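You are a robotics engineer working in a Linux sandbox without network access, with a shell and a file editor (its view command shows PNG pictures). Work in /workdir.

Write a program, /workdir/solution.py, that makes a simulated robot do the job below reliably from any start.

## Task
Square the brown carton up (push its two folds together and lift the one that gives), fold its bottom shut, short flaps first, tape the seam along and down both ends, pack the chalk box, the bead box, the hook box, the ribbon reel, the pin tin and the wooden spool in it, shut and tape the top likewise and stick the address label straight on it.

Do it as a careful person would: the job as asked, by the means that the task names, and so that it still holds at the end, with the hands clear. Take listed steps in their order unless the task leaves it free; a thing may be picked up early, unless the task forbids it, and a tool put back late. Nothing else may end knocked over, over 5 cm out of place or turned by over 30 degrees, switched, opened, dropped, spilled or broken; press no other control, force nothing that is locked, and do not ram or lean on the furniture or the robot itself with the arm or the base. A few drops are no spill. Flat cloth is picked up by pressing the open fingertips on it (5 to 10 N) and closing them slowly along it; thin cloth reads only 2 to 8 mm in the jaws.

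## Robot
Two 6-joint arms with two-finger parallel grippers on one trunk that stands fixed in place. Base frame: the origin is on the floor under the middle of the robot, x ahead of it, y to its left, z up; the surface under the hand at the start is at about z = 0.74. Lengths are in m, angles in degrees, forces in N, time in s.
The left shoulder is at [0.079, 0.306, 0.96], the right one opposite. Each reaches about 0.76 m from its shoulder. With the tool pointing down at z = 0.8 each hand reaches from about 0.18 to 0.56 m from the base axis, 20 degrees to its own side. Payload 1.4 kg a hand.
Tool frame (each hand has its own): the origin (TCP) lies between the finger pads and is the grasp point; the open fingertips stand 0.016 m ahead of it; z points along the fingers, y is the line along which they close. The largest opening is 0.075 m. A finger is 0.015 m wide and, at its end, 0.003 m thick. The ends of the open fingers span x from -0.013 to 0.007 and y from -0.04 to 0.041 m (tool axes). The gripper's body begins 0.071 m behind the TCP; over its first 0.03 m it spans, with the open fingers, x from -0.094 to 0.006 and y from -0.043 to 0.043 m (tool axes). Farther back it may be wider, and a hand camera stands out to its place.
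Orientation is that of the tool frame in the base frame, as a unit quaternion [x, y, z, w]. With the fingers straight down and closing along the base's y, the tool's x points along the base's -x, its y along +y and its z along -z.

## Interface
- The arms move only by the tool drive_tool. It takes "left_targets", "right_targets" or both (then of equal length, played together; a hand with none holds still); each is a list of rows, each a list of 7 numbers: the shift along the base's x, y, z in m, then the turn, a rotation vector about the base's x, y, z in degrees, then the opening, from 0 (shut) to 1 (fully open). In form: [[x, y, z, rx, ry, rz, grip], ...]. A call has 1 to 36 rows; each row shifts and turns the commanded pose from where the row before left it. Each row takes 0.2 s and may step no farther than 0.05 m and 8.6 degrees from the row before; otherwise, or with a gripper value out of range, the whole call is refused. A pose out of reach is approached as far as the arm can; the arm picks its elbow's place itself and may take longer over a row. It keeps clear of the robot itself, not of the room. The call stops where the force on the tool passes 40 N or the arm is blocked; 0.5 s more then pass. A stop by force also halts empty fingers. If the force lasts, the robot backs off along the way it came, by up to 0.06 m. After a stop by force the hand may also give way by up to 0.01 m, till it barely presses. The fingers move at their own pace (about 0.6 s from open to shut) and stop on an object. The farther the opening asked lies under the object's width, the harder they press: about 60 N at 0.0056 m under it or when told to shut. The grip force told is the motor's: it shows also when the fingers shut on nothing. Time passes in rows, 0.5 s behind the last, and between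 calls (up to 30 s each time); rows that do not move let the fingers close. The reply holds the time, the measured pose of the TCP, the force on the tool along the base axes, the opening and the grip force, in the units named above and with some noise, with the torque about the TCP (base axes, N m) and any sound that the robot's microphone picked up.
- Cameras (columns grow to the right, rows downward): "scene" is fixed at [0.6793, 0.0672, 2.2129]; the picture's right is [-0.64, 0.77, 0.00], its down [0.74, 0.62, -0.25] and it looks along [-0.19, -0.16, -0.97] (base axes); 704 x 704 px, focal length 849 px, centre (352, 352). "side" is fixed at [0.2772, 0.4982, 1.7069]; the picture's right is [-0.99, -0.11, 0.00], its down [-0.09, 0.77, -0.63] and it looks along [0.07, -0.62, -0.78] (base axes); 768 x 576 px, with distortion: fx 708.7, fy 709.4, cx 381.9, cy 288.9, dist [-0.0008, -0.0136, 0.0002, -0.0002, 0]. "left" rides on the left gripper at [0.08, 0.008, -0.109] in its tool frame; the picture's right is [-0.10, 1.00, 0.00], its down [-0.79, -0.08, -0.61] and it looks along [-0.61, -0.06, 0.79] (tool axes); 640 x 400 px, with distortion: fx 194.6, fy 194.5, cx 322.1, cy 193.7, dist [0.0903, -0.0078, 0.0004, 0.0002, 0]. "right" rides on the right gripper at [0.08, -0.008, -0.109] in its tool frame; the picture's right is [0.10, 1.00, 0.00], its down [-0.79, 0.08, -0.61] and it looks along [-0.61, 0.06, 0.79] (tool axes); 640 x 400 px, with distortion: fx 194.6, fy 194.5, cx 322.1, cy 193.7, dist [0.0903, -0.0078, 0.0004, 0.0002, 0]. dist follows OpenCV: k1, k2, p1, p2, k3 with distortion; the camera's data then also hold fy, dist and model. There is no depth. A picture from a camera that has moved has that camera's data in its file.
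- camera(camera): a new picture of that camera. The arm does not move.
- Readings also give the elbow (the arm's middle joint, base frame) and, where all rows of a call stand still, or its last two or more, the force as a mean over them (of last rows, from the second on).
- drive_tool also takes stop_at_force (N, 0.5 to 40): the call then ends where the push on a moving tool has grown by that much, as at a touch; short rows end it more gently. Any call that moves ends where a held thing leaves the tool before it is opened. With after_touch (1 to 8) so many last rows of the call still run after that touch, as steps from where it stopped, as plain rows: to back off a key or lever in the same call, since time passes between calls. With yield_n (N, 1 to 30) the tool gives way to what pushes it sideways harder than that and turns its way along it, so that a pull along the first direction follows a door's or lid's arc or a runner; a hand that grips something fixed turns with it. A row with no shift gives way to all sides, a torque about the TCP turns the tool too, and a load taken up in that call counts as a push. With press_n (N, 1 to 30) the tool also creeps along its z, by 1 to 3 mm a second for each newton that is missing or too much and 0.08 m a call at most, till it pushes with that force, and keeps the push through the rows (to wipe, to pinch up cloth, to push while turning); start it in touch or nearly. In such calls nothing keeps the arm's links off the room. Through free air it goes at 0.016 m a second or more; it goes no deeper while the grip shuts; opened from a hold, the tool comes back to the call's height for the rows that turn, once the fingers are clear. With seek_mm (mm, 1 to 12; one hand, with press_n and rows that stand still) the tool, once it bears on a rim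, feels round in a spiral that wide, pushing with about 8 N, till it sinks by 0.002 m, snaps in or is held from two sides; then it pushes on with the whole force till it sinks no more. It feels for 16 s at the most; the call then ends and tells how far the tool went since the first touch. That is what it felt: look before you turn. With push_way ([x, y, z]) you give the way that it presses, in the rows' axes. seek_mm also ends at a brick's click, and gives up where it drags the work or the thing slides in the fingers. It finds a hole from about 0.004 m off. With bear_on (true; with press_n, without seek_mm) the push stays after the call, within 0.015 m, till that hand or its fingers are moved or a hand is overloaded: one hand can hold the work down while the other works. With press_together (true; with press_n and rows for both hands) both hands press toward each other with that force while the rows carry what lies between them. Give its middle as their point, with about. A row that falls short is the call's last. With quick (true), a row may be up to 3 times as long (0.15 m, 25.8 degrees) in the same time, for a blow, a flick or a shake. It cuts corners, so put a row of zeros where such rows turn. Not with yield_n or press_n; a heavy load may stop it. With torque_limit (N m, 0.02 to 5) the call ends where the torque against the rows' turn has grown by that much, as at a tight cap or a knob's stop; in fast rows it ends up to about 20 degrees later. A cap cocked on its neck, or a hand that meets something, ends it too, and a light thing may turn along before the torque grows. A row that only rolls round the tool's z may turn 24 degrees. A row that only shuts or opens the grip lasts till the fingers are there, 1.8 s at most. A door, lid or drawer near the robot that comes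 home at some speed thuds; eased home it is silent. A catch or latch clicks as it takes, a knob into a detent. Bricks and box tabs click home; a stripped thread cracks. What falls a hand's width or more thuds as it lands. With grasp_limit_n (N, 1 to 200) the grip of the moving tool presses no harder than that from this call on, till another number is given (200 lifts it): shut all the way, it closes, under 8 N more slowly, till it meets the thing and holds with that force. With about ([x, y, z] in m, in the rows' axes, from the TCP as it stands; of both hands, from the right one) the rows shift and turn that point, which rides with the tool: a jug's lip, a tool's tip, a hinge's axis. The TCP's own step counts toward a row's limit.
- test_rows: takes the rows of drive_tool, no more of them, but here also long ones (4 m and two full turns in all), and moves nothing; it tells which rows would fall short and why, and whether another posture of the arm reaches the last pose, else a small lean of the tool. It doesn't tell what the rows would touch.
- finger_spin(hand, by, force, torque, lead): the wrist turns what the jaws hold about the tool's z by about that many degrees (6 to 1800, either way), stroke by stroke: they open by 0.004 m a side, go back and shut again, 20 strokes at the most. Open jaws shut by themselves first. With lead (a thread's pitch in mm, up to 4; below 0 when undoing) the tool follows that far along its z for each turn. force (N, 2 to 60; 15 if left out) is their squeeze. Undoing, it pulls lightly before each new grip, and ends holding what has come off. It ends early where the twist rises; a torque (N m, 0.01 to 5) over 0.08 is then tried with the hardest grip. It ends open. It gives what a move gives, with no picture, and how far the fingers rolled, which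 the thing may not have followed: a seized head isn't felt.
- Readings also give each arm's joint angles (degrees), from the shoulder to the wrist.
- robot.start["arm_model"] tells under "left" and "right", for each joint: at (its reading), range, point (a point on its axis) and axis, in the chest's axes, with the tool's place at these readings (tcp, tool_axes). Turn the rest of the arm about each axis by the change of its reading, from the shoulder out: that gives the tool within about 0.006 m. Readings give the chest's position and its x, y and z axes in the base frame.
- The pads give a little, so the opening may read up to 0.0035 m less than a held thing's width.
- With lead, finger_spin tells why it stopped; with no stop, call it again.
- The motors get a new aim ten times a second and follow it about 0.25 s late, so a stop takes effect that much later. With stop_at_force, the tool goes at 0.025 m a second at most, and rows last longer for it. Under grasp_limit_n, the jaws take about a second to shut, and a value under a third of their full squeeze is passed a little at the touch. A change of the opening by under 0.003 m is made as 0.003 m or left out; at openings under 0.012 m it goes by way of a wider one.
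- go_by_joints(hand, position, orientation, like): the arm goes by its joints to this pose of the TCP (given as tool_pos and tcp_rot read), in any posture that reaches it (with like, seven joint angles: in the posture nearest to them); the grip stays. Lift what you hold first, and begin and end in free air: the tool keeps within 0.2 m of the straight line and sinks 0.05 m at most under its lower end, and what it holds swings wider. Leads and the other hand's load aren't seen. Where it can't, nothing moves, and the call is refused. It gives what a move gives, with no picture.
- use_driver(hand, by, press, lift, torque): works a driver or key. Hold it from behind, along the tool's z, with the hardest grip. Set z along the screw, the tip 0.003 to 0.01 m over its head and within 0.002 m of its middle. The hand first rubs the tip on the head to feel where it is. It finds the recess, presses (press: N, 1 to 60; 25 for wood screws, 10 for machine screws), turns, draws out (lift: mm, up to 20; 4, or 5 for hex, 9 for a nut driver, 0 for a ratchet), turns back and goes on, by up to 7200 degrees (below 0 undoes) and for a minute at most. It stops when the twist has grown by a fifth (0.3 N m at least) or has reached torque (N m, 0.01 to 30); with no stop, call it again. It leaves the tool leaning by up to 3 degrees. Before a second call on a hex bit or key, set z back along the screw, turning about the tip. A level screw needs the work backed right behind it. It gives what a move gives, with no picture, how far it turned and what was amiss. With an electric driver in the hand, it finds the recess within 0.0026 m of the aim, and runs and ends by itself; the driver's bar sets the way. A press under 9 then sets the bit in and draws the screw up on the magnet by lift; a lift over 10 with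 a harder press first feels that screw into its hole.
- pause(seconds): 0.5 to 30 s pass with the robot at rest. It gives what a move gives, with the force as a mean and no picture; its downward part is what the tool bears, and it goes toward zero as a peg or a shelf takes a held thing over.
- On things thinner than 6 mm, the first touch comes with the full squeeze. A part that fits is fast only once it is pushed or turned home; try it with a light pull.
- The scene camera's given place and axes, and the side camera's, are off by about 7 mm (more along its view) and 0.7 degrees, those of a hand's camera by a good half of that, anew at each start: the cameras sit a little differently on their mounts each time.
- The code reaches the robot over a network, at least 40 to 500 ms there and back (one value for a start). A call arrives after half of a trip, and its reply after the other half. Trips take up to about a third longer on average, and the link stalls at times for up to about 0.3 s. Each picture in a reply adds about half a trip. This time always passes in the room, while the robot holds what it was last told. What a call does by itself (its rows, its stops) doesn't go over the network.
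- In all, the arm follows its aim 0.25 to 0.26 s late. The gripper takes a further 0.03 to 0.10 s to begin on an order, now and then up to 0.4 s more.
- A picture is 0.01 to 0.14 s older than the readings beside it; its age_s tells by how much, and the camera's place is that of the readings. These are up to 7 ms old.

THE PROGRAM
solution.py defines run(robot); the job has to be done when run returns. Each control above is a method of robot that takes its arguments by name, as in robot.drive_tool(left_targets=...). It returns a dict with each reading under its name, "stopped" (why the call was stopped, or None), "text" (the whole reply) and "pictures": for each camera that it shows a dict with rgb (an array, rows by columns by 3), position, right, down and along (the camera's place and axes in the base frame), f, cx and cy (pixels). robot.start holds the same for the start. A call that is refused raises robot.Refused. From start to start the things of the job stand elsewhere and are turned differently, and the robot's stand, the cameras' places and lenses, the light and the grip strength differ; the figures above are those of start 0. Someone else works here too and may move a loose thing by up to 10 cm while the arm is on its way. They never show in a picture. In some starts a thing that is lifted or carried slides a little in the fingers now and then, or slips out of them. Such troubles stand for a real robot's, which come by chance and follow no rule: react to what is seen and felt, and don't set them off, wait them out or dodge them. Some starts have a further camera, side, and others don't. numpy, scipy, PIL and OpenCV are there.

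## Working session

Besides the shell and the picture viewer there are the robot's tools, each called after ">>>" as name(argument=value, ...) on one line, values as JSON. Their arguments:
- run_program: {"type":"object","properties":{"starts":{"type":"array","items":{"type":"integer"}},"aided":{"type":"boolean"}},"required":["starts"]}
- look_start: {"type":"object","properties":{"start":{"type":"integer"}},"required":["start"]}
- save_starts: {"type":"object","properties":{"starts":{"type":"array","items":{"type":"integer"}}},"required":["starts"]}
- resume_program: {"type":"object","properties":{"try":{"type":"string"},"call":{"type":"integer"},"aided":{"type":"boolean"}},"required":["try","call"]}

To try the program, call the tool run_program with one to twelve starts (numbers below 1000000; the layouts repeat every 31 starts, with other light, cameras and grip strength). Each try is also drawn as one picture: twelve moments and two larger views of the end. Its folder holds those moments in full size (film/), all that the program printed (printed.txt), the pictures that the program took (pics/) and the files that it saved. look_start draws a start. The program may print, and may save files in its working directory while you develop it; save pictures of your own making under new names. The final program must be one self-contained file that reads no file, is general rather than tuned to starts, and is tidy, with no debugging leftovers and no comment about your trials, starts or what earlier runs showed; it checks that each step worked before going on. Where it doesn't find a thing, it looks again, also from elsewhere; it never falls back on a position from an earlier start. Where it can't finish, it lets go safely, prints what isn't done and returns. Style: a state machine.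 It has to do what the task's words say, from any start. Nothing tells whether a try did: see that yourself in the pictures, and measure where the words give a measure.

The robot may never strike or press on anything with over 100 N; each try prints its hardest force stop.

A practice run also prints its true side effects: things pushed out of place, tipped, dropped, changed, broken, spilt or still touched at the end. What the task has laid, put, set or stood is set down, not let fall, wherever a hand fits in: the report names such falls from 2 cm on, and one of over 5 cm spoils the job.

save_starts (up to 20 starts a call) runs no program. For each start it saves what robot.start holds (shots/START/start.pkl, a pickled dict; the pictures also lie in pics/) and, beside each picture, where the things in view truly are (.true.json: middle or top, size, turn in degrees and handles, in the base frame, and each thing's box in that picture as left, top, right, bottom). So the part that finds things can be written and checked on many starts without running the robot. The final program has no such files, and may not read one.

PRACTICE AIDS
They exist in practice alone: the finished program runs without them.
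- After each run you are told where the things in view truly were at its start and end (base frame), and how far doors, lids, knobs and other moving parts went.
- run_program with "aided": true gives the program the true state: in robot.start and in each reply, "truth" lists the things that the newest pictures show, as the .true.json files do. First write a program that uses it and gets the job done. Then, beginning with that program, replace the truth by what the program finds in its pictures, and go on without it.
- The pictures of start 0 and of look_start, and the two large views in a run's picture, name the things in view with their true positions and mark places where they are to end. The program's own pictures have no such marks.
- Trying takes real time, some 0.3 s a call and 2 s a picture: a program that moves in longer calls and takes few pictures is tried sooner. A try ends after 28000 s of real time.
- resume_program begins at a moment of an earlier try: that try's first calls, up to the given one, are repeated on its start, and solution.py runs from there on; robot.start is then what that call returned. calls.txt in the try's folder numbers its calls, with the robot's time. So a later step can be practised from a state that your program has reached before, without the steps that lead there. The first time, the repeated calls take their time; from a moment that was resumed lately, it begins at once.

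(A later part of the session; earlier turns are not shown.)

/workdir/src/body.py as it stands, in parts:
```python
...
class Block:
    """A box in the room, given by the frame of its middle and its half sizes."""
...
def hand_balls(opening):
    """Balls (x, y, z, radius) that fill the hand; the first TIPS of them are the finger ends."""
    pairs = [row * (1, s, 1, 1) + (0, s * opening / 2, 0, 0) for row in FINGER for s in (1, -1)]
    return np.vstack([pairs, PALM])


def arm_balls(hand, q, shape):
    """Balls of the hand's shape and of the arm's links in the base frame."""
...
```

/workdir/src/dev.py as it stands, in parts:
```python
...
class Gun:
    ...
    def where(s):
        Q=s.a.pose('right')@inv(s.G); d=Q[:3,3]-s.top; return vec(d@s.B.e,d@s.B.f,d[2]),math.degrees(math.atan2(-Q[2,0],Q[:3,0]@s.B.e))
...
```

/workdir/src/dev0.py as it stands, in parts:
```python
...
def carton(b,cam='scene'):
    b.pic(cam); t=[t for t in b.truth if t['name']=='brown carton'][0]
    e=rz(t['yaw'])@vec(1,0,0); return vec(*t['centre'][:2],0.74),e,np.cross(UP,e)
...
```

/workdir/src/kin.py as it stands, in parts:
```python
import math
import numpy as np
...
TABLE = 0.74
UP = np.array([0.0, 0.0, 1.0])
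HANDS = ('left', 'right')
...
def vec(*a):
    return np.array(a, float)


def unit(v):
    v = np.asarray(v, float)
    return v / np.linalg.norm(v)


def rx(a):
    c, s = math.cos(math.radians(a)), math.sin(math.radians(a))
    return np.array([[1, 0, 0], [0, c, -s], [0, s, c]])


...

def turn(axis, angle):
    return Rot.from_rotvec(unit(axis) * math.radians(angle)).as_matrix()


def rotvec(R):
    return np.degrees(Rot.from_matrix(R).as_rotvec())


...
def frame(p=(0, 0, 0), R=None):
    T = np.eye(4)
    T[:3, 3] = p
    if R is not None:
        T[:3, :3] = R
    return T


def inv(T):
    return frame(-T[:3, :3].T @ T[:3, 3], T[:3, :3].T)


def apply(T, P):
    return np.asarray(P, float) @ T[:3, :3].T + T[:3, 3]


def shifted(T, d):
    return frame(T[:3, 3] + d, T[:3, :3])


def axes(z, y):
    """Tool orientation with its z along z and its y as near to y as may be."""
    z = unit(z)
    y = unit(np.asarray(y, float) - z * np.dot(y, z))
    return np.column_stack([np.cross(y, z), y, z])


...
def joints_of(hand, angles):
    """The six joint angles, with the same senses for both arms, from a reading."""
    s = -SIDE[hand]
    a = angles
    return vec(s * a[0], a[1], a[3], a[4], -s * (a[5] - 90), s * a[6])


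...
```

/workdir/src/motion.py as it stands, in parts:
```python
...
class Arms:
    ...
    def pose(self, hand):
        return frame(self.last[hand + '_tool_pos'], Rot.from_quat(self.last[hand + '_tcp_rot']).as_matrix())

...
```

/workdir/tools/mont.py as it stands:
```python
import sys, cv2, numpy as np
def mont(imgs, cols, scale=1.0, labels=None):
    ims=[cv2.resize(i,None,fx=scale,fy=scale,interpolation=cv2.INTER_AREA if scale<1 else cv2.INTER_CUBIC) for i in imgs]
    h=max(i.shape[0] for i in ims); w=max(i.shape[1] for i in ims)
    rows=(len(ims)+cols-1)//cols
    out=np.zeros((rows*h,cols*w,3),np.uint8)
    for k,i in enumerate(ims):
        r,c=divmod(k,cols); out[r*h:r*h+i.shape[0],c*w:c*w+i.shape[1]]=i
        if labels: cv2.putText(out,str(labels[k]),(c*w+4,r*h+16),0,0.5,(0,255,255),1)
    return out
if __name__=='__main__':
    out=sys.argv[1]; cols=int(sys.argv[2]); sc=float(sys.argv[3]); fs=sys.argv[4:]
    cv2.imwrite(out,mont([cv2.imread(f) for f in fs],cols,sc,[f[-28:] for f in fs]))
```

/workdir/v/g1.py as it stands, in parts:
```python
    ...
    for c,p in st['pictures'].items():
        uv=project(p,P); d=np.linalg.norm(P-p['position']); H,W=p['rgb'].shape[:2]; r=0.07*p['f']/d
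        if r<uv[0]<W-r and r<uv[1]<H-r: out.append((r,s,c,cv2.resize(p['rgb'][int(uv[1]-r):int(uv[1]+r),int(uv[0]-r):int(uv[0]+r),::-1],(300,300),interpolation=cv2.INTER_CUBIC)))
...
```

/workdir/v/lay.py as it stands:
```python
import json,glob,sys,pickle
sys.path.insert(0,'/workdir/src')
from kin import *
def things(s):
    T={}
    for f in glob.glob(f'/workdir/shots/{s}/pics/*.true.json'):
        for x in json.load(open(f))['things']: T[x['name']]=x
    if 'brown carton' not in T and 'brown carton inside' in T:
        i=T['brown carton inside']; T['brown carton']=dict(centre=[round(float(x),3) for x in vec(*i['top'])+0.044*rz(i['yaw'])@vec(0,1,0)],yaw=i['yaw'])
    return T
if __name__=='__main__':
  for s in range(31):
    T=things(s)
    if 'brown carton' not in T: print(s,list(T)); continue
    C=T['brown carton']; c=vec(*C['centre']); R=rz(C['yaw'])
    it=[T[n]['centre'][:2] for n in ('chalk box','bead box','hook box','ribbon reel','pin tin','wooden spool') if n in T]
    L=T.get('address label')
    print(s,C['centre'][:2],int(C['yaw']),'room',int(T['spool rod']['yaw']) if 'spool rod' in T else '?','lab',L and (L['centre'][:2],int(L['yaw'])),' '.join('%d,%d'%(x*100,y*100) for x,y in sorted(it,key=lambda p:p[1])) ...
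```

View /workdir/v/a.png

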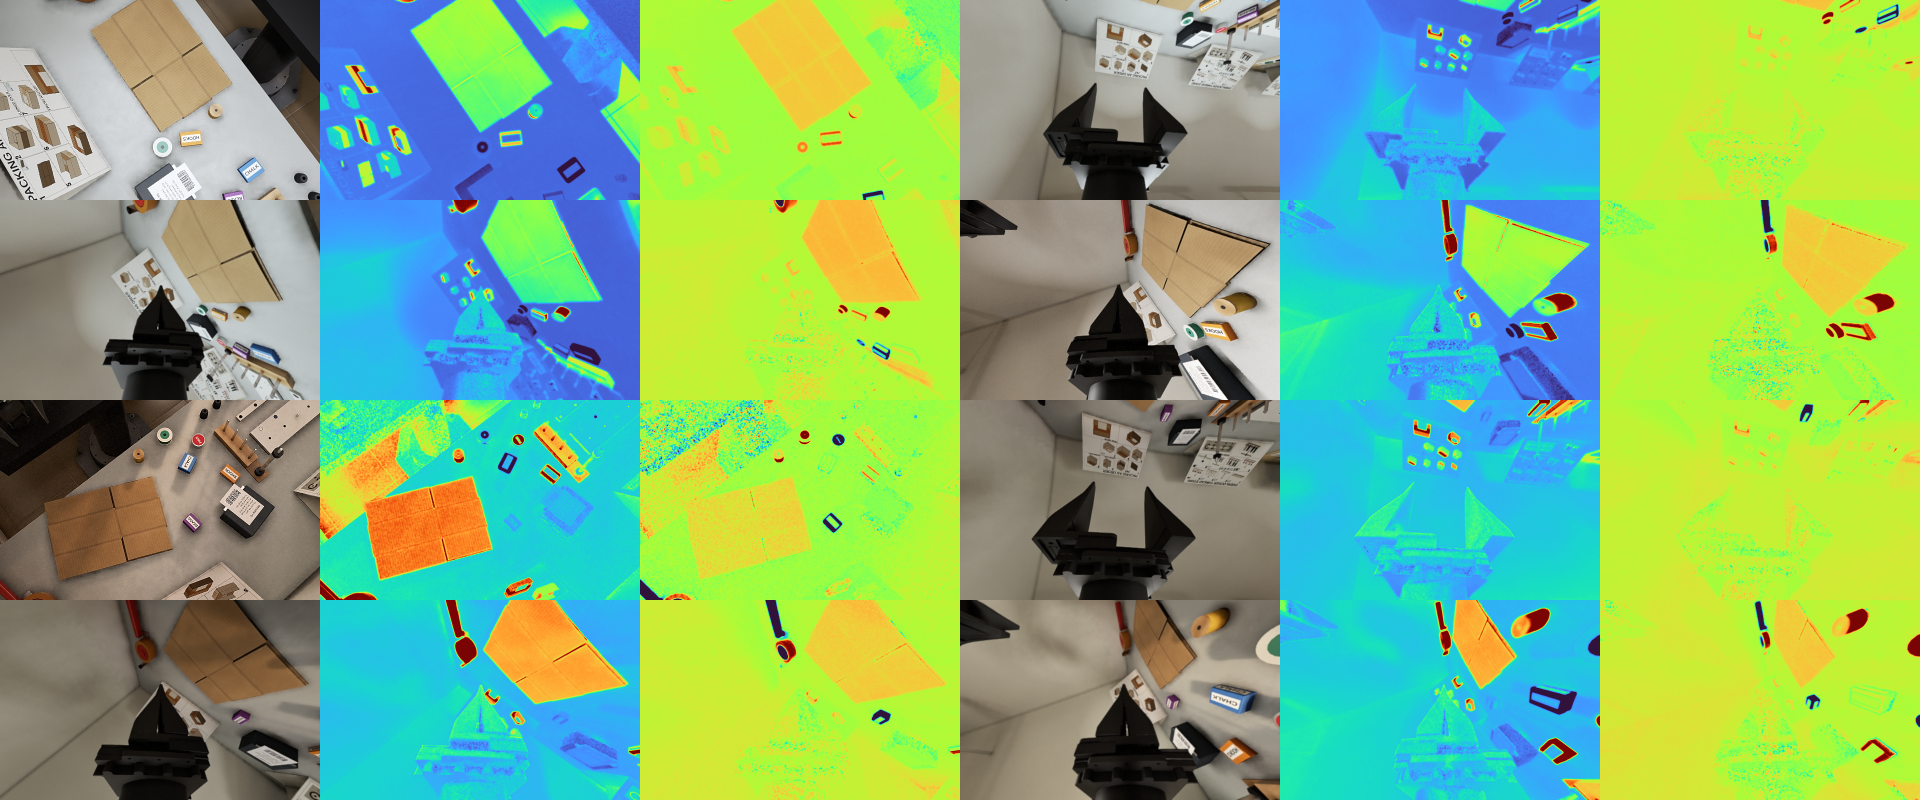

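```bash
cd /workdir && cat > src/carton.py <<'E'
from body import *


# ---------------------------------------------------------------- the carton's shape

LENGTH, WIDTH, BOARD, FLAP = 0.22, 0.15, 0.0035, 0.075
SIDES = 'LRNF'
RIM = {'L': 0.0475, 'R': 0.0475, 'N': 0.051, 'F': 0.051}
SPAN = {'L': WIDTH / 2, 'R': WIDTH / 2, 'N': LENGTH / 2, 'F': LENGTH / 2}


class Carton:
    """Pose and shape of the carton.

    Its frame sits in the middle of the near long wall: x runs along that wall to the right, y across
    to the far wall and z toward the end that is worked on. The sides are Left, Right, Near and Far.
    A flap's angle is 0 in line with its wall and 90 when shut. Sealed: the other end is shut."""

    def __init__(self, T, skew, flaps=None, sealed=False):
        self.T, self.skew, self.sealed = T, skew, sealed
        self.flaps = dict.fromkeys(SIDES, 0.0) | (flaps or {})
        self.e, self.f, self.w = T[:3, :3].T
        self.g = T[:3, :3] @ heading(skew)
        self.middle = T[:3, 3] + WIDTH / 2 * self.g
        self.yaw = azimuth(self.e)
        self.top = self.middle + (RIM['N'] + BOARD) * self.w

    def but(self, T=None, skew=None, **flaps):
        return Carton(self.T if T is None else T, self.skew if skew is None else skew, self.flaps | flaps, self.sealed)

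    def nudged(self, d):
        """The carton after a shift (3), a turn about its middle (3) and changes of skew (1) and flaps (4)."""
        T = shifted(about(self.middle, spin(d[3:6])) @ self.T, d[:3])
        return self.but(T, self.skew + d[6], **{k: self.flaps[k] + x for k, x in zip(SIDES, d[7:])})

    def hinge(self, k):
        """The middle of a flap's crease, the inward normal of its wall and the crease's direction."""
        if k in 'LR':
            s = 1 if k == 'R' else -1
            return self.middle + s * LENGTH / 2 * self.e + RIM[k] * self.w, s * cross(self.w, self.g), self.g
        s = 1 if k == 'F' else -1
        return self.middle + s * WIDTH / 2 * self.g + RIM[k] * self.w, -s * self.f, self.e

    def blocks(self, without=''):
        """The boards: for each side its flap at the working end, its wall and its other flap."""
        out = []
        for k in SIDES:
            p, n, t = self.hinge(k)
            for i, (root, way, angle, size) in enumerate([
                    (p, self.w, self.flaps[k], FLAP), (p, -self.w, 0, 2 * RIM[k]),
                    (p - 2 * RIM[k] * self.w, -self.w, 90 * self.sealed, FLAP)]):
                c, s = cos_sin(angle)
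                along, outward = c * way + s * n, s * way - c * n
                T = frame(root + size / 2 * along + BOARD / 2 * outward, np.column_stack([t, along, outward]))
                if i or k not in without:
                    out.append(Block(T, (SPAN[k] - (0.002 if i != 1 else 0), size / 2, BOARD / 2)))
        return out
E
python3 - <<'E'
import re
s=open('/workdir/src/kin.py').read()
s=s.replace('''def rx(a):
    c, s = math.cos(math.radians(a)), math.sin(math.radians(a))
''','''def cross(a, b):
    return np.array([a[1] * b[2] - a[2] * b[1], a[2] * b[0] - a[0] * b[2], a[0] * b[1] - a[1] * b[0]])


def cos_sin(a):
    return math.cos(math.radians(a)), math.sin(math.radians(a))


def heading(az, dip=0.0):
    """The direction with the given azimuth that points down by dip."""
    (c, s), (level, down) = cos_sin(az), cos_sin(dip)
    return np.array([c * level, s * level, -down])


def azimuth(v):
    return math.degrees(math.atan2(v[1], v[0]))


def rx(a):
    c, s = cos_sin(a)
''').replace("    c, s = math.cos(math.radians(a)), math.sin(math.radians(a))\n","    c, s = cos_sin(a)\n")
s=s.replace('''def turn(axis, angle):
    return Rot.from_rotvec(unit(axis) * math.radians(angle)).as_matrix()
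''','''def spin(w):
    """The rotation for a rotation vector in degrees."""
    return cv2.Rodrigues(np.radians(np.asarray(w, float)))[0]


def turn(axis, angle):
    return spin(unit(axis) * angle)
''').replace('''def axes(z, y):''','''def about(p, R):
    """The motion that turns by R about the point p."""
    return frame(p - R @ p, R)


def axes(z, y):''').replace("np.column_stack([np.cross(y, z), y, z])","np.column_stack([cross(y, z), y, z])")
open('/workdir/src/kin.py','w').write(s)
E
cat > src/vision.py <<'E'
from carton import *


# ---------------------------------------------------------------- pictures

def ramp(x, low, high):
    return np.clip((x - low) / (high - low), 0.0, 1.0)


class View:
    """A picture, its camera's lens and pose, and its colours with the cast taken out."""

    def __init__(self, picture):
        R = axes(picture['along'], picture['down'])
        self.T = frame(picture['position'], R)
        self.focal = vec(picture['f'], picture.get('fy', picture['f']))
        self.centre = vec(picture['cx'], picture['cy']) - 0.5
        self.dist = np.array(picture.get('dist', np.zeros(5)), float)
        self.size = vec(*picture['rgb'].shape[1::-1])
        self.log = np.log(cv2.GaussianBlur(picture['rgb'].astype(np.float32), (0, 0), 0.7) + 8)
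        r, g, b = cv2.split(self.log)
        self.light, warm, green = (r + g + b) / 3, r - b, g - (r + b) / 2
        plain = (self.light > np.median(self.light) - 0.2) & (np.abs(warm - 0.12) < 0.33) & (np.abs(green) < 0.12)
        if plain.sum() < 500:
            self.warm, self.green, self.level = warm - 0.1, green, 5.0
        else:
            self.warm, self.green = warm - np.percentile(warm[plain], 30), green - np.median(green[plain])
            self.level = float(np.median(self.light[plain]))
        self.light = self.light - self.level
        self.hidden = np.zeros((0, 4))
        self.spread = np.full(6, 1e-6)
        self.pivot = self.T[:3, 3]

    def pixels(self, P, T=None):
        d = apply(inv(self.T if T is None else T), P)
        z = np.maximum(d[..., 2], 1e-3)
        x, y = d[..., 0] / z, d[..., 1] / z
        k1, k2, p1, p2, k3 = self.dist
        r2 = np.minimum(x * x + y * y, 5.0)
        f = 1 + r2 * (k1 + r2 * (k2 + r2 * k3))
        uv = np.stack([x * f + 2 * p1 * x * y + p2 * (r2 + 2 * x * x), y * f + p1 * (r2 + 2 * y * y) + 2 * p2 * x * y], -1)
        return uv * self.focal + self.centre

    def rays(self, uv):
        xy = cv2.undistortPoints(((np.asarray(uv, float) - self.centre) / self.focal).reshape(-1, 1, 2), np.eye(3), self.dist)
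        d = np.column_stack([xy[:, 0], np.ones(len(xy))]) @ self.T[:3, :3].T
        return d / np.linalg.norm(d, axis=1, keepdims=True)

    def shows(self, P, border=2):
        """Which of the points lie in the picture and not behind the robot."""
        uv = self.pixels(P)
        ok = ((uv > border) & (uv < self.size - 1 - border)).all(axis=-1)
        d, c = P - self.T[:3, 3], self.hidden[:, :3] - self.T[:3, 3]
        far = np.linalg.norm(d, axis=1, keepdims=True)
        along = d / far @ c.T
        behind = ((c * c).sum(axis=1) - along ** 2 < self.hidden[:, 3] ** 2) & (along > 0) & (along < far)
        return ok & ~behind.any(axis=1)

    @staticmethod
    def read(image, uv):
        uv = np.asarray(uv, np.float32)
        return cv2.remap(image, uv[..., 0], uv[..., 1], cv2.INTER_LINEAR, borderMode=cv2.BORDER_REPLICATE)

    def brown(self):
        return (ramp(self.warm, 0.2, 0.42) * ramp(self.green, -0.12, -0.05)).astype(np.float32)

    def black(self):
        return (ramp(-self.light, 0.55, 0.85) * ramp(-self.warm, -0.45, -0.3)).astype(np.float32)


# ---------------------------------------------------------------- fitting a shape to the edges in pictures

def first_hits(origin, rays, blocks):
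    """For each ray: how far the nearest block is, and the normal of the face that it meets."""
    R = np.array([b.T[:3, :3] for b in blocks])
    half = np.array([b.half for b in blocks])[:, None]
    o = np.array([(origin - b.T[:3, 3]) @ b.T[:3, :3] for b in blocks])[:, None]
    d = rays @ R
    d = np.where(np.abs(d) < 1e-9, 1e-9, d)
    near, far = (-np.sign(d) * half - o) / d, (np.sign(d) * half - o) / d
    enter = near.max(axis=2)
    enter = np.where((enter < far.min(axis=2)) & (enter > 0), enter, 9.0)
    which, each = enter.argmin(axis=0), np.arange(len(rays))
    return enter[which, each], R[which, :, near[which, each].argmax(axis=1)]


class Outline:
    """Points on those edges of some blocks that a view should show, and the picture across each of them."""

    def __init__(self, view, blocks, step):
        eye, rows = view.T[:3, 3], []
        for i, block in enumerate(blocks):
            o = (eye - block.T[:3, 3]) @ block.T[:3, :3]
            for a in np.flatnonzero(block.half > 0.005):
                b, c = (a + 1) % 3, (a + 2) % 3
                for sb, sc in ((1, 1), (1, -1), (-1, 1), (-1, -1)):
                    if (sb * o[b] > block.half[b]) == (sc * o[c] > block.half[c]):
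                        continue
                    p, out = np.zeros((40, 3)), np.zeros(3)
                    p[:, a], p[:, b], p[:, c], out[b], out[c] = np.linspace(-0.92, 0.92, 40), sb, sc, sb, sc
                    p *= block.half
                    uv = view.pixels(apply(block.T, p))
                    walked = np.cumsum(np.linalg.norm(np.diff(uv, axis=0, prepend=uv[:1]), axis=1)) / step + 0.5
                    p = p[np.diff(np.floor(walked), prepend=0) > 0]
                    tail = [*block.T[:3, a], *(block.T[:3, :3] @ out), i, len(rows)]
                    rows.append(np.column_stack([p, apply(block.T, p), np.tile(tail, (len(p), 1))]))
        rows = np.vstack(rows)
        rows = rows[view.shows(rows[:, 3:6], 4)]
        P, along, out = rows[:, 3:6], rows[:, 6:9], rows[:, 9:12]
        far = np.linalg.norm(P - eye, axis=1)
        ray = (P - eye) / far[:, None]
        aside = np.cross(ray, along)
        aside *= (np.sign((aside * out).sum(axis=1)) / (np.linalg.norm(aside, axis=1) + 1e-9))[:, None]
        inner, face = first_hits(eye, ray - aside * (0.0002 / far)[:, None], blocks)
        beyond = np.maximum(0.007 / far, 3 / view.focal[0])[:, None]
        outer, next_face = first_hits(eye, ray + aside * beyond, blocks)
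        face = first_hits(eye, ray - aside * beyond, blocks)[1]
        stands_out = (outer > far + 0.03) | (np.abs((face * next_face).sum(axis=1)) < 0.9)
        keep = (inner > far - 0.006) & (outer > far - 0.012) & stands_out
        self.local, self.block, self.edge = rows[keep, :3], rows[keep, 12].astype(int), rows[keep, 13].astype(int)
        self.far, self.free = far[keep], outer[keep] > 8
        self.uv = view.pixels(P[keep])
        tangent = view.pixels(P[keep] + 0.001 * along[keep]) - self.uv
        normal = tangent[:, ::-1] * (1, -1) / (np.linalg.norm(tangent, axis=1, keepdims=True) + 1e-9)
        self.normal = normal * np.sign(((view.pixels(P[keep] + 0.001 * aside[keep]) - self.uv) * normal).sum(axis=1))[:, None]
        self.slack = 0.6 + np.where(self.free, 0.0008, 0.002) * view.focal[0] / self.far

    def offsets(self, view, blocks, T):
        """How far each point moves outward in the picture with other blocks or another camera pose."""
        frames = np.array([b.T for b in blocks])[self.block]
        P = np.einsum('nij,nj->ni', frames[:, :3, :3], self.local) + frames[:, :3, 3]
        return ((view.pixels(P, T) - self.uv) * self.normal).sum(axis=1)

    def scores(self, view, own, black, reach):
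        """For each point and each offset up to the reach: how much the picture there looks like its edge."""
        uv = self.uv[:, None] + np.arange(-reach - 4, reach + 5)[None, :, None] * self.normal[:, None]
        beside = 1.5 * (self.normal[:, ::-1] * (1, -1))[:, None]
        colour = sum(np.exp(view.read(view.log, uv + s * beside) / 2) for s in (-1, 0, 1)) / 3
        like, dark = view.read(own, uv), view.read(black, uv)
        change = np.linalg.norm(colour[:, 2:] - colour[:, :-2], axis=2)[:, 2:-2] / math.exp(view.level / 2)
        peak = change[:, 1:-1] / (np.maximum(np.maximum(change[:, 2:], change[:, :-2]), change[:, 1:-1]) + 1e-6)
        strength = peak ** 4 * ramp(change[:, 1:-1], 0.015, 0.09)
        inside = np.maximum(like[:, :-8], like[:, 2:-6])
        outside, robot = np.minimum(like[:, 8:], like[:, 7:-1]), np.minimum(dark[:, 8:], dark[:, 6:-2])
        fits = np.where(self.free[:, None], (1 - 0.85 * outside) * (1 - 0.8 * robot), 0.5 * (1 - 0.5 * robot))
        return strength * inside * fits


def edge_lines(score, place, most=4):
    """The best straight lines through the scores of one edge: (gain, offset at each point, weights)."""
    n, reach = len(score), score.shape[1] // 2
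    wide = np.maximum(score, 0.85 * cv2.dilate(score.astype(np.float32), np.ones((1, 3))))
    slopes = np.arange(-min(reach, 3 * n), min(reach, 3 * n) + 1)
    columns = np.rint(slopes[:, None] * place).astype(int)[:, :, None] + np.arange(2 * reach + 1) + reach
    sums = np.pad(wide, ((0, 0), (reach, reach)))[np.arange(n)[None, :, None], columns].sum(axis=1).astype(np.float32)
    peaks = np.argwhere((sums >= cv2.dilate(sums, np.ones((7, 5)))) & (sums > max(1.2, 0.2 * n)))
    lines = []
    for i, j in sorted(peaks, key=lambda p: -sums[p[0], p[1]])[:most]:
        near = np.clip(columns[i, :, j, None] - reach + np.arange(-2, 3), 0, 2 * reach)
        weight = score[np.arange(n)[:, None], near] * (0.2, 0.9, 1, 0.9, 0.2) + 1e-6
        lines.append((sums[i, j] - 0.15 * n, (near * weight).sum(axis=1) / weight.sum(axis=1) - reach, weight.max(axis=1)))
    return lines


def agreeing(edges, start):
    """Picks for each edge the line, if any, that agrees best with the other edges and the guess.

    All is in units of the guess's spread. Gives the change and its covariance."""
    score, x, P = np.zeros(1), start[None], np.eye(len(start))[None]
    for J, place, slack, lines in sorted(edges, key=lambda e: -e[3][0][0]):
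        options = [(score, x, P)]
        for gain, offset, weight in lines:
            lever = place - np.average(place, weights=weight)
            fit = np.array([weight / weight.sum(), weight * lever / math.sqrt(weight.sum() * (weight * lever ** 2).sum())])
            fit *= math.sqrt(min(weight.sum(), 16) / 8) / slack
            H, z = fit @ J, fit @ offset
            PH = P @ H.T
            S = np.linalg.inv(H @ PH + np.eye(2))
            miss = z - x @ H.T
            cost = np.einsum('ni,nij,nj->n', miss, S, miss) - 0.3 * np.log(np.linalg.det(S))
            options.append((score + 1.5 * gain - cost / 2, x + np.einsum('nij,nj->ni', PH @ S, miss), P - PH @ S @ PH.transpose(0, 2, 1)))
        score, x, P = (np.concatenate(part) for part in zip(*options))
        best = np.argsort(-score)[:40]
        score, x, P = score[best], x[best], P[best]
    return x[0], P[0]


class Fit:
    """A shape and the poses of some cameras, each moved within its spread till the edges match the pictures.

    shape, moves (of the cameras), spread (what is left of the shape's), support (the share of
    its free outline that was found) and found (how many points of the outline were) are the result."""

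    def __init__(self, shape, spread, views, colour=View.brown):
        self.guess, self.views, self.n = shape, views, len(spread)
        self.scale = np.concatenate([spread] + [v.spread for v in views])
        self.maps = [(colour(v), v.black()) for v in views]
        x = np.zeros(len(self.scale))
        for share in (2.5, 1.2, 0.4, 0.0):
            edges = self.edges(x, share)
            change, P = agreeing(edges, -x)
            x = x + change
        self.edges(x, 0.0)
        self.shape, self.moves = self.unpack(x)
        self.spread = (np.sqrt(np.abs(np.diag(P))) * self.scale)[:self.n]
        self.strain = float(x @ x)

    def unpack(self, x):
        x = x * self.scale
        parts = x[self.n:].reshape(-1, 6)
        return self.guess.nudged(x[:self.n]), [shifted(about(v.pivot, spin(d[3:])), d[:3]) for v, d in zip(self.views, parts)]

    def edges(self, x, share):
        """For each edge in each view: how its points move with x, and the lines that it may lie on."""
        shape, moves = self.unpack(x)
        blocks = shape.blocks()
        steps = []
        for i, step in enumerate(0.01 * np.eye(len(x))):
            other_shape, other_moves = self.unpack(x + step)
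            steps.append((other_shape.blocks() if i < self.n else blocks, other_moves))
        edges, seen, self.found = [], [0.0], 0.0
        for k, given in enumerate(self.views):
            view = copy.copy(given)
            view.T = moves[k] @ given.T
            view.hidden = np.column_stack([apply(moves[k], given.hidden[:, :3]), given.hidden[:, 3]])
            outline = Outline(view, blocks, 5.0)
            if len(outline.uv) < 3:
                continue
            J = np.column_stack([outline.offsets(view, b, m[k] @ given.T) for b, m in steps]) * 100
            reach = np.clip(share * np.linalg.norm(J, axis=1) + 2 * outline.slack + 1, 3, 50).astype(int)
            scores = outline.scores(view, *self.maps[k], reach.max())
            close = np.abs(np.arange(-reach.max(), reach.max() + 1)) <= 1.5 * outline.slack[:, None] + 0.5
            seen += list((scores * close).max(axis=1)[outline.free])
            self.found += (scores * close).max(axis=1).sum()
            for edge in np.unique(outline.edge):
                i = np.flatnonzero(outline.edge == edge)
                if len(i) < 3:
                    continue
                place = np.linalg.norm(outline.uv[i] - outline.uv[i[0]], axis=1)
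                place, r = 2 * place / place.max() - 1, reach[i].max()
                lines = edge_lines(scores[i, reach.max() - r:reach.max() + r + 1], place)
                if lines:
                    edges.append((J[i], place, outline.slack[i].mean(), lines))
        self.support = float(np.mean(seen))
        return edges
E
sed -i 's/^import math$/import copy\nimport math/' src/kin.py
cat > tools/draw.py <<'E'
import sys; sys.path.insert(0,'/workdir/src'); sys.path.insert(0,'/workdir/tools')
from vision import *
from mont import mont
def canvas(v): return np.clip(np.exp(v.log)-8,0,255).astype(np.uint8)[...,::-1].copy()
def draw(im,v,shape,move=None,col=(0,255,0),k=1):
    v=copy.copy(v)
    if move is not None: v.T=move@v.T; v.hidden=np.column_stack([apply(move,v.hidden[:,:3]),v.hidden[:,3]])
    o=Outline(v,shape.blocks(),5.0)
    for p,fr in zip(o.uv,o.free): cv2.circle(im,tuple(np.rint(((p+0.5)*k-0.5)*4).astype(int).tolist()),4,col if fr else (255,col[1],col[2]),-1,cv2.LINE_AA,2)
    return im
E
cat > v/c1.py <<'E'
import sys,pickle,time; sys.path.insert(0,'/workdir/tools'); sys.path.insert(0,'/workdir/v')
from draw import *
from lay import things
def tool(r,h): return frame(r[h+'_tool_pos'],Rot.from_quat(r[h+'_tcp_rot']).as_matrix())
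def flat(s):
    t=things(s)['brown carton']; e=heading(t['yaw']); return Carton(frame((*t['centre'][:2],TABLE+BOARD),np.column_stack([e,UP,cross(e,UP)])),2)
def view(r):
    (c,p),=r['pictures'].items(); v=View(p)
    B=[arm_balls(h,joints_of(h,r[h+'_joint angles']),hand_balls(r[h+'_grip_width'])[:-4 if h==c else None]) for h in HANDS]; v.hidden=np.vstack(B)
    if c in HANDS: v.pivot=tool(r,c)[:3,3]; v.spread=vec(.008,.008,.008,3,3,3)
    else: v.spread=vec(.007,.007,.01,.7,.7,.7)
    return c,v
if __name__=='__main__':
  out={}
  for s in (16,3,21,8):
    D=pickle.load(open(f'/workdir/runs/072_start{s}/cal.pkl','rb')); C=flat(s); ims=[]; out[s]=[]
    for i,r in enumerate(D):
        c,v=view(r); t=time.time(); F=Fit(C,np.full(11,1e-6),[v]); M=F.moves[0]
        p=v.pivot if c in HANDS else C.middle
        if s==16: print(i,c,np.round((apply(M,p)-p)*1000,1),np.round(rotvec(M[:3,:3]),1),'sup %.2f n %d strain %.0f t %.2f'%(F.support,F.found,F.strain,time.time()-t),np.round(joints_of(c,r[c+'_joint angles'])) if c in HANDS else '')
        if i%3==0: ims.append(draw(draw(canvas(v),v,C,col=(0,0,255)),v,C,M)[-400 if c in HANDS else 150:][:400,:640])
        if c in HANDS: out[s].append(dict(h=c,q=joints_of(c,r[c+'_joint angles']),T=tool(r,c),cam=v.T,M=M,sup=F.support,found=F.found,F=r[c+'_force'],tq=r[c+'_torque']))
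    cv2.imwrite(f'/workdir/v/a{s}.png',mont(ims[:12],3,1))
  pickle.dump(out,open('/workdir/v/c1.pkl','wb'))
E
python3 v/c1.py
```

```text
Traceback (most recent call last):
  File "/workdir/v/c1.py", line 18, in <module>
    c,v=view(r); t=time.time(); F=Fit(C,np.full(11,1e-6),[v]); M=F.moves[0]
        ~~~~^^^
  File "/workdir/v/c1.py", line 9, in view
    B=[arm_balls(h,joints_of(h,r[h+'_joint angles']),hand_balls(r[h+'_grip_width'])[:-4 if h==c else None]) for h in HANDS]; v.hidden=np.vstack(B)
                               ~^^^^^^^^^^^^^^^^^^^
KeyError: 'left_joint angles'
```

View /workdir/v/a16.png

```text
The path /workdir/v/a16.png does not exist. Please provide a valid path.
```

```bash
cd /workdir && python3 - <<'E'
import pickle
D=pickle.load(open('runs/072_start16/cal.pkl','rb')); print({k:(v if k not in('pictures','truth') else '') for k,v in D[5].items()})
print(open('runs/072_start16/log.txt').read()[:900])
E
head -12 runs/072_start16/calls.txt | cut -c1-150
```

```text
{'stopped': None, 'text': 'taken', 'taken': '', 'truth': '', 'pictures': ''}
time_s: 4.2
left_tool_pos: [0.3057, 0.4152, 1.0754]
left_tcp_rot: [-0.214, 0.949, 0.049, 0.226]
left_force: [1.6, 0.1, 0.6]
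left_torque: [-0.04, 0.03, 0.01]
left_grip_width: 0.0749
left_grasp_force: 0.1
left_joint angles: [-25.2, -11.4, 0.0, 94.1, 70.7, 89.9, 0.1]
left_elbow: [0.031, 0.2859, 1.2191]
right_tool_pos: [0.305, -0.1369, 0.9556]
right_tcp_rot: [-0.003, 1.0, 0.003, 0.002]
right_force: [-0.3, -0.3, 0.0]
right_torque: [-0.01, 0.01, 0.0]
right_grip_width: 0.0749
right_grasp_force: 0.0
right_joint angles: [29.3, 12.9, 0.0, 95.7, 71.1, 89.8, 29.1]
right_elbow: [0.1291, -0.2609, 1.2172]
left joints allow a turn about the tool's z of: [120.0, -120.0]
chest position: [0.0, -0.0001, 0.9599]
chest axes: [[1.0, 0.0, 0.0], [0.0, 1.0, 0.0], [0.0, 0.0, 1.0]]

time_s: 6.8
left_tool_pos: [0.3051, 0.4146, 1.0746]
left_tcp_rot: [-0.213, 0.95, 0.049, 0.225]
left_force: [0.3, 0.3, 1.5]
left_torque
1 1.2 s pause
2 4.2 s drive_tool
3 6.8 s drive_tool
4 7.0 s camera
5 7.4 s camera
6 7.8 s camera
7 11.7 s drive_tool
8 11.9 s camera
9 17.4 s drive_tool
10 17.7 s camera
11 21.2 s drive_tool
12 21.5 s camera
```

```bash
cd /workdir && python3 - <<'E'
s=open('v/c1.py').read()
s=s.replace("if __name__","""def replies(d):
    f=open(d+'/log.pkl','rb'); L=[]
    try:
        while 1: L.append(pickle.load(f)[0])
    except EOFError: return L
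def data(s):
    d=f'/workdir/runs/072_start{s}'; D=pickle.load(open(d+'/cal.pkl','rb')); L=replies(d); k=-1; out=[]
    for l in open(d+'/calls.txt'):
        if 'drive_tool' in l: k+=1
        if 'camera' in l: out.append({**L[k],**D[len(out)]})
    return out
if __name__""").replace("D=pickle.load(open(f'/workdir/runs/072_start{s}/cal.pkl','rb')); C","D=data(s); C")
open('v/c1.py','w').write(s)
E
python3 v/c1.py
```

```text
0 scene [11.5 -1.4 -7.1] [ 0.  -0.3  0.8] sup 0.99 n 228 strain 2 t 0.10 
1 right [0. 0. 0.] [0. 0. 0.] sup 0.00 n 0 strain 0 t 0.04 [  5. -24.  84.  71.   0.   0.]
2 left [0. 0. 0.] [0. 0. 0.] sup 0.00 n 0 strain 0 t 0.04 [ 25. -12.  94.  71.  -0.  -0.]
3 right [ 0.4  1.1 -9.7] [0.7 3.9 1. ] sup 0.86 n 163 strain 3 t 0.12 [  4.  -3.  94.  61.  -9. -29.]
4 right [  9.7  -1.  -18.1] [-4.1  2.1  1.3] sup 0.89 n 158 strain 9 t 0.11 [ 53. -23. 152. -18. -38. 100.]
5 right [  8.5 -10.6  -9.3] [-2.9  4.3  0.8] sup 0.89 n 178 strain 7 t 0.10 [ 55.  42.  64.  57. -33. 102.]
6 right [  5.4  -9.5 -10.4] [-2.9  4.2  1.3] sup 0.91 n 176 strain 7 t 0.10 [ 56.  43.  63.  58. -32. 102.]
7 right [  7.9 -10.4  -9.9] [-2.9  4.2  0.9] sup 0.89 n 175 strain 7 t 0.10 [ 56.  43.  63.  58. -33. 102.]
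8 right [ 1.7 -3.7 -9.6] [-0.1  3.4  1.1] sup 0.87 n 172 strain 3 t 0.10 [ 16. -34. 135.  32.  14.  63.]
9 right [-4.2 -5.6 -6.9] [-1.1  2.8  1.8] sup 0.92 n 179 strain 3 t 0.10 [29. 13. 77. 72. 13. 56.]
10 right [ 1.2  5.  -2.5] [1.1 2.8 0.7] sup 0.87 n 127 strain 2 t 0.10 [-11.  -8. 140.  24.  37. -42.]
11 right [ 1.2  5.6 -2.2] [1.2 2.8 0.7] sup 0.87 n 129 strain 2 t 0.10 [-12.  -7. 140.  24.  38. -43.]
12 right [ 1.3  4.3 -2.6] [1.1 2.8 0.6] sup 0.86 n 125 strain 1 t 0.10 [-12.  -8. 140.  23.  37. -42.]
13 right [  5.6  -7.  -13.7] [-2.3  3.5  1.2] sup 0.90 n 188 strain 6 t 0.11 [ 44.  -6. 112.  35. -18. 101.]
14 right [ 2.9  0.2 -0.4] [1.5 2.5 0.3] sup 0.89 n 194 strain 1 t 0.11 [ -2.   6. 106.  57.  47.  19.]
15 right [ -1.1  -4.9 -12.5] [0.7 3.4 1.4] sup 0.83 n 157 strain 4 t 0.10 [ 10. -29. 148.  23. -14. -26.]
16 right [ 2.2 -4.7 -6.4] [-2.4  3.9  0.6] sup 0.94 n 164 strain 3 t 0.10 [ 40.  -1. 101.  66. -25.  10.]
17 right [5.9 2.  0.8] [2.6 1.6 1.1] sup 0.85 n 127 strain 2 t 0.10 [-23.   2. 113.  67.  40. -55.]
18 right [ 2.2 -7.5 -4.1] [-1.6  4.1  1. ] sup 0.73 n 156 strain 3 t 0.10 [ 37.  11. 115.  43. -13.  49.]
19 right [-2.7 -6.1 -4.2] [1.3 3.4 1.4] sup 0.85 n 195 strain 3 t 0.11 [ 10.   0. 126.  36.   9.  17.]
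20 left [  2.1  -1.5 -16.3] [3.6 1.1 0.1] sup 0.92 n 147 strain 6 t 0.10 [-17.  -0. 110.  22. -30.  52.]
21 left [12.6 14.8 -7.3] [ 4.5  1.  -2.9] sup 0.95 n 185 strain 10 t 0.10 [-44.  18.  86.  65.   0. -57.]
22 left [  8.6   1.2 -13.6] [ 5.9 -1.5  1.8] sup 0.98 n 161 strain 9 t 0.10 [-70.  -7. 153. -43.  40.  72.]
23 left [  8.9   0.7 -13.8] [ 6.  -1.6  1.9] sup 0.96 n 157 strain 9 t 0.10 [-70.  -7. 153. -43.  41.  73.]
24 left [  8.3   0.7 -13.4] [ 5.8 -1.6  1.8] sup 0.98 n 166 strain 8 t 0.10 [-70.  -8. 153. -44.  40.  72.]
25 left [ 11.8   4.5 -14.8] [4.4 0.5 0.2] sup 0.92 n 164 strain 8 t 0.10 [-34.   9. 130.  -6. -30. -55.]
26 left [ 1.2  7.4 -9.8] [ 3.9  1.6 -2. ] sup 0.95 n 174 strain 5 t 0.10 [-30.  40.  56.  62.  -1.  22.]
27 left [ 9.5 13.8 -7.4] [ 5.8 -0.5 -0.4] sup 0.93 n 170 strain 9 t 0.10 [-61.  -6. 108.  40.  38.  -3.]
28 left [11.1 14.9 -6.8] [ 5.9 -0.3 -0.2] sup 0.89 n 171 strain 10 t 0.11 [-61.  -6. 108.  40.  39.  -3.]
29 left [ 9.6 13.1 -6.1] [ 5.8 -0.3 -0.3] sup 0.91 n 166 strain 8 t 0.11 [-61.  -6. 108.  39.  38.  -4.]
30 left [  5.6   0.6 -11.6] [ 3.4  0.3 -1. ] sup 0.98 n 131 strain 4 t 0.09 [-18.   9. 105.  44. -56. -17.]
31 left [-1.1 -1.2 -7.3] [ 3.4  1.3 -0.9] sup 0.99 n 120 strain 2 t 0.10 [ -8.  39.  55.  61. -43.  77.]
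32 left [  7.7   7.2 -11.7] [4.9 1.  1.1] sup 0.98 n 108 strain 7 t 0.09 [-38. -40. 151.   9.  -5.  37.]
33 left [-0.5 -2.2 -9.6] [ 3.3 -0.5  2. ] sup 0.96 n 184 strain 3 t 0.11 [-22.  24. 111. -20. -48.  91.]
34 left [ 1.9  3.5 -9.2] [ 4.4  0.2 -1.8] sup 0.97 n 143 strain 4 t 0.09 [-40.   4. 108.  48.  -6.  92.]
35 left [13.4 12.2 -7.1] [ 5.4  1.  -1. ] sup 0.93 n 129 strain 9 t 0.10 [-45.   4. 130.   7.   2.  -4.]
36 left [10.3 10.7 -1.3] [6.3 0.2 0.9] sup 0.90 n 114 strain 8 t 0.09 [-64. -22. 142.  12.  55.  22.]
```

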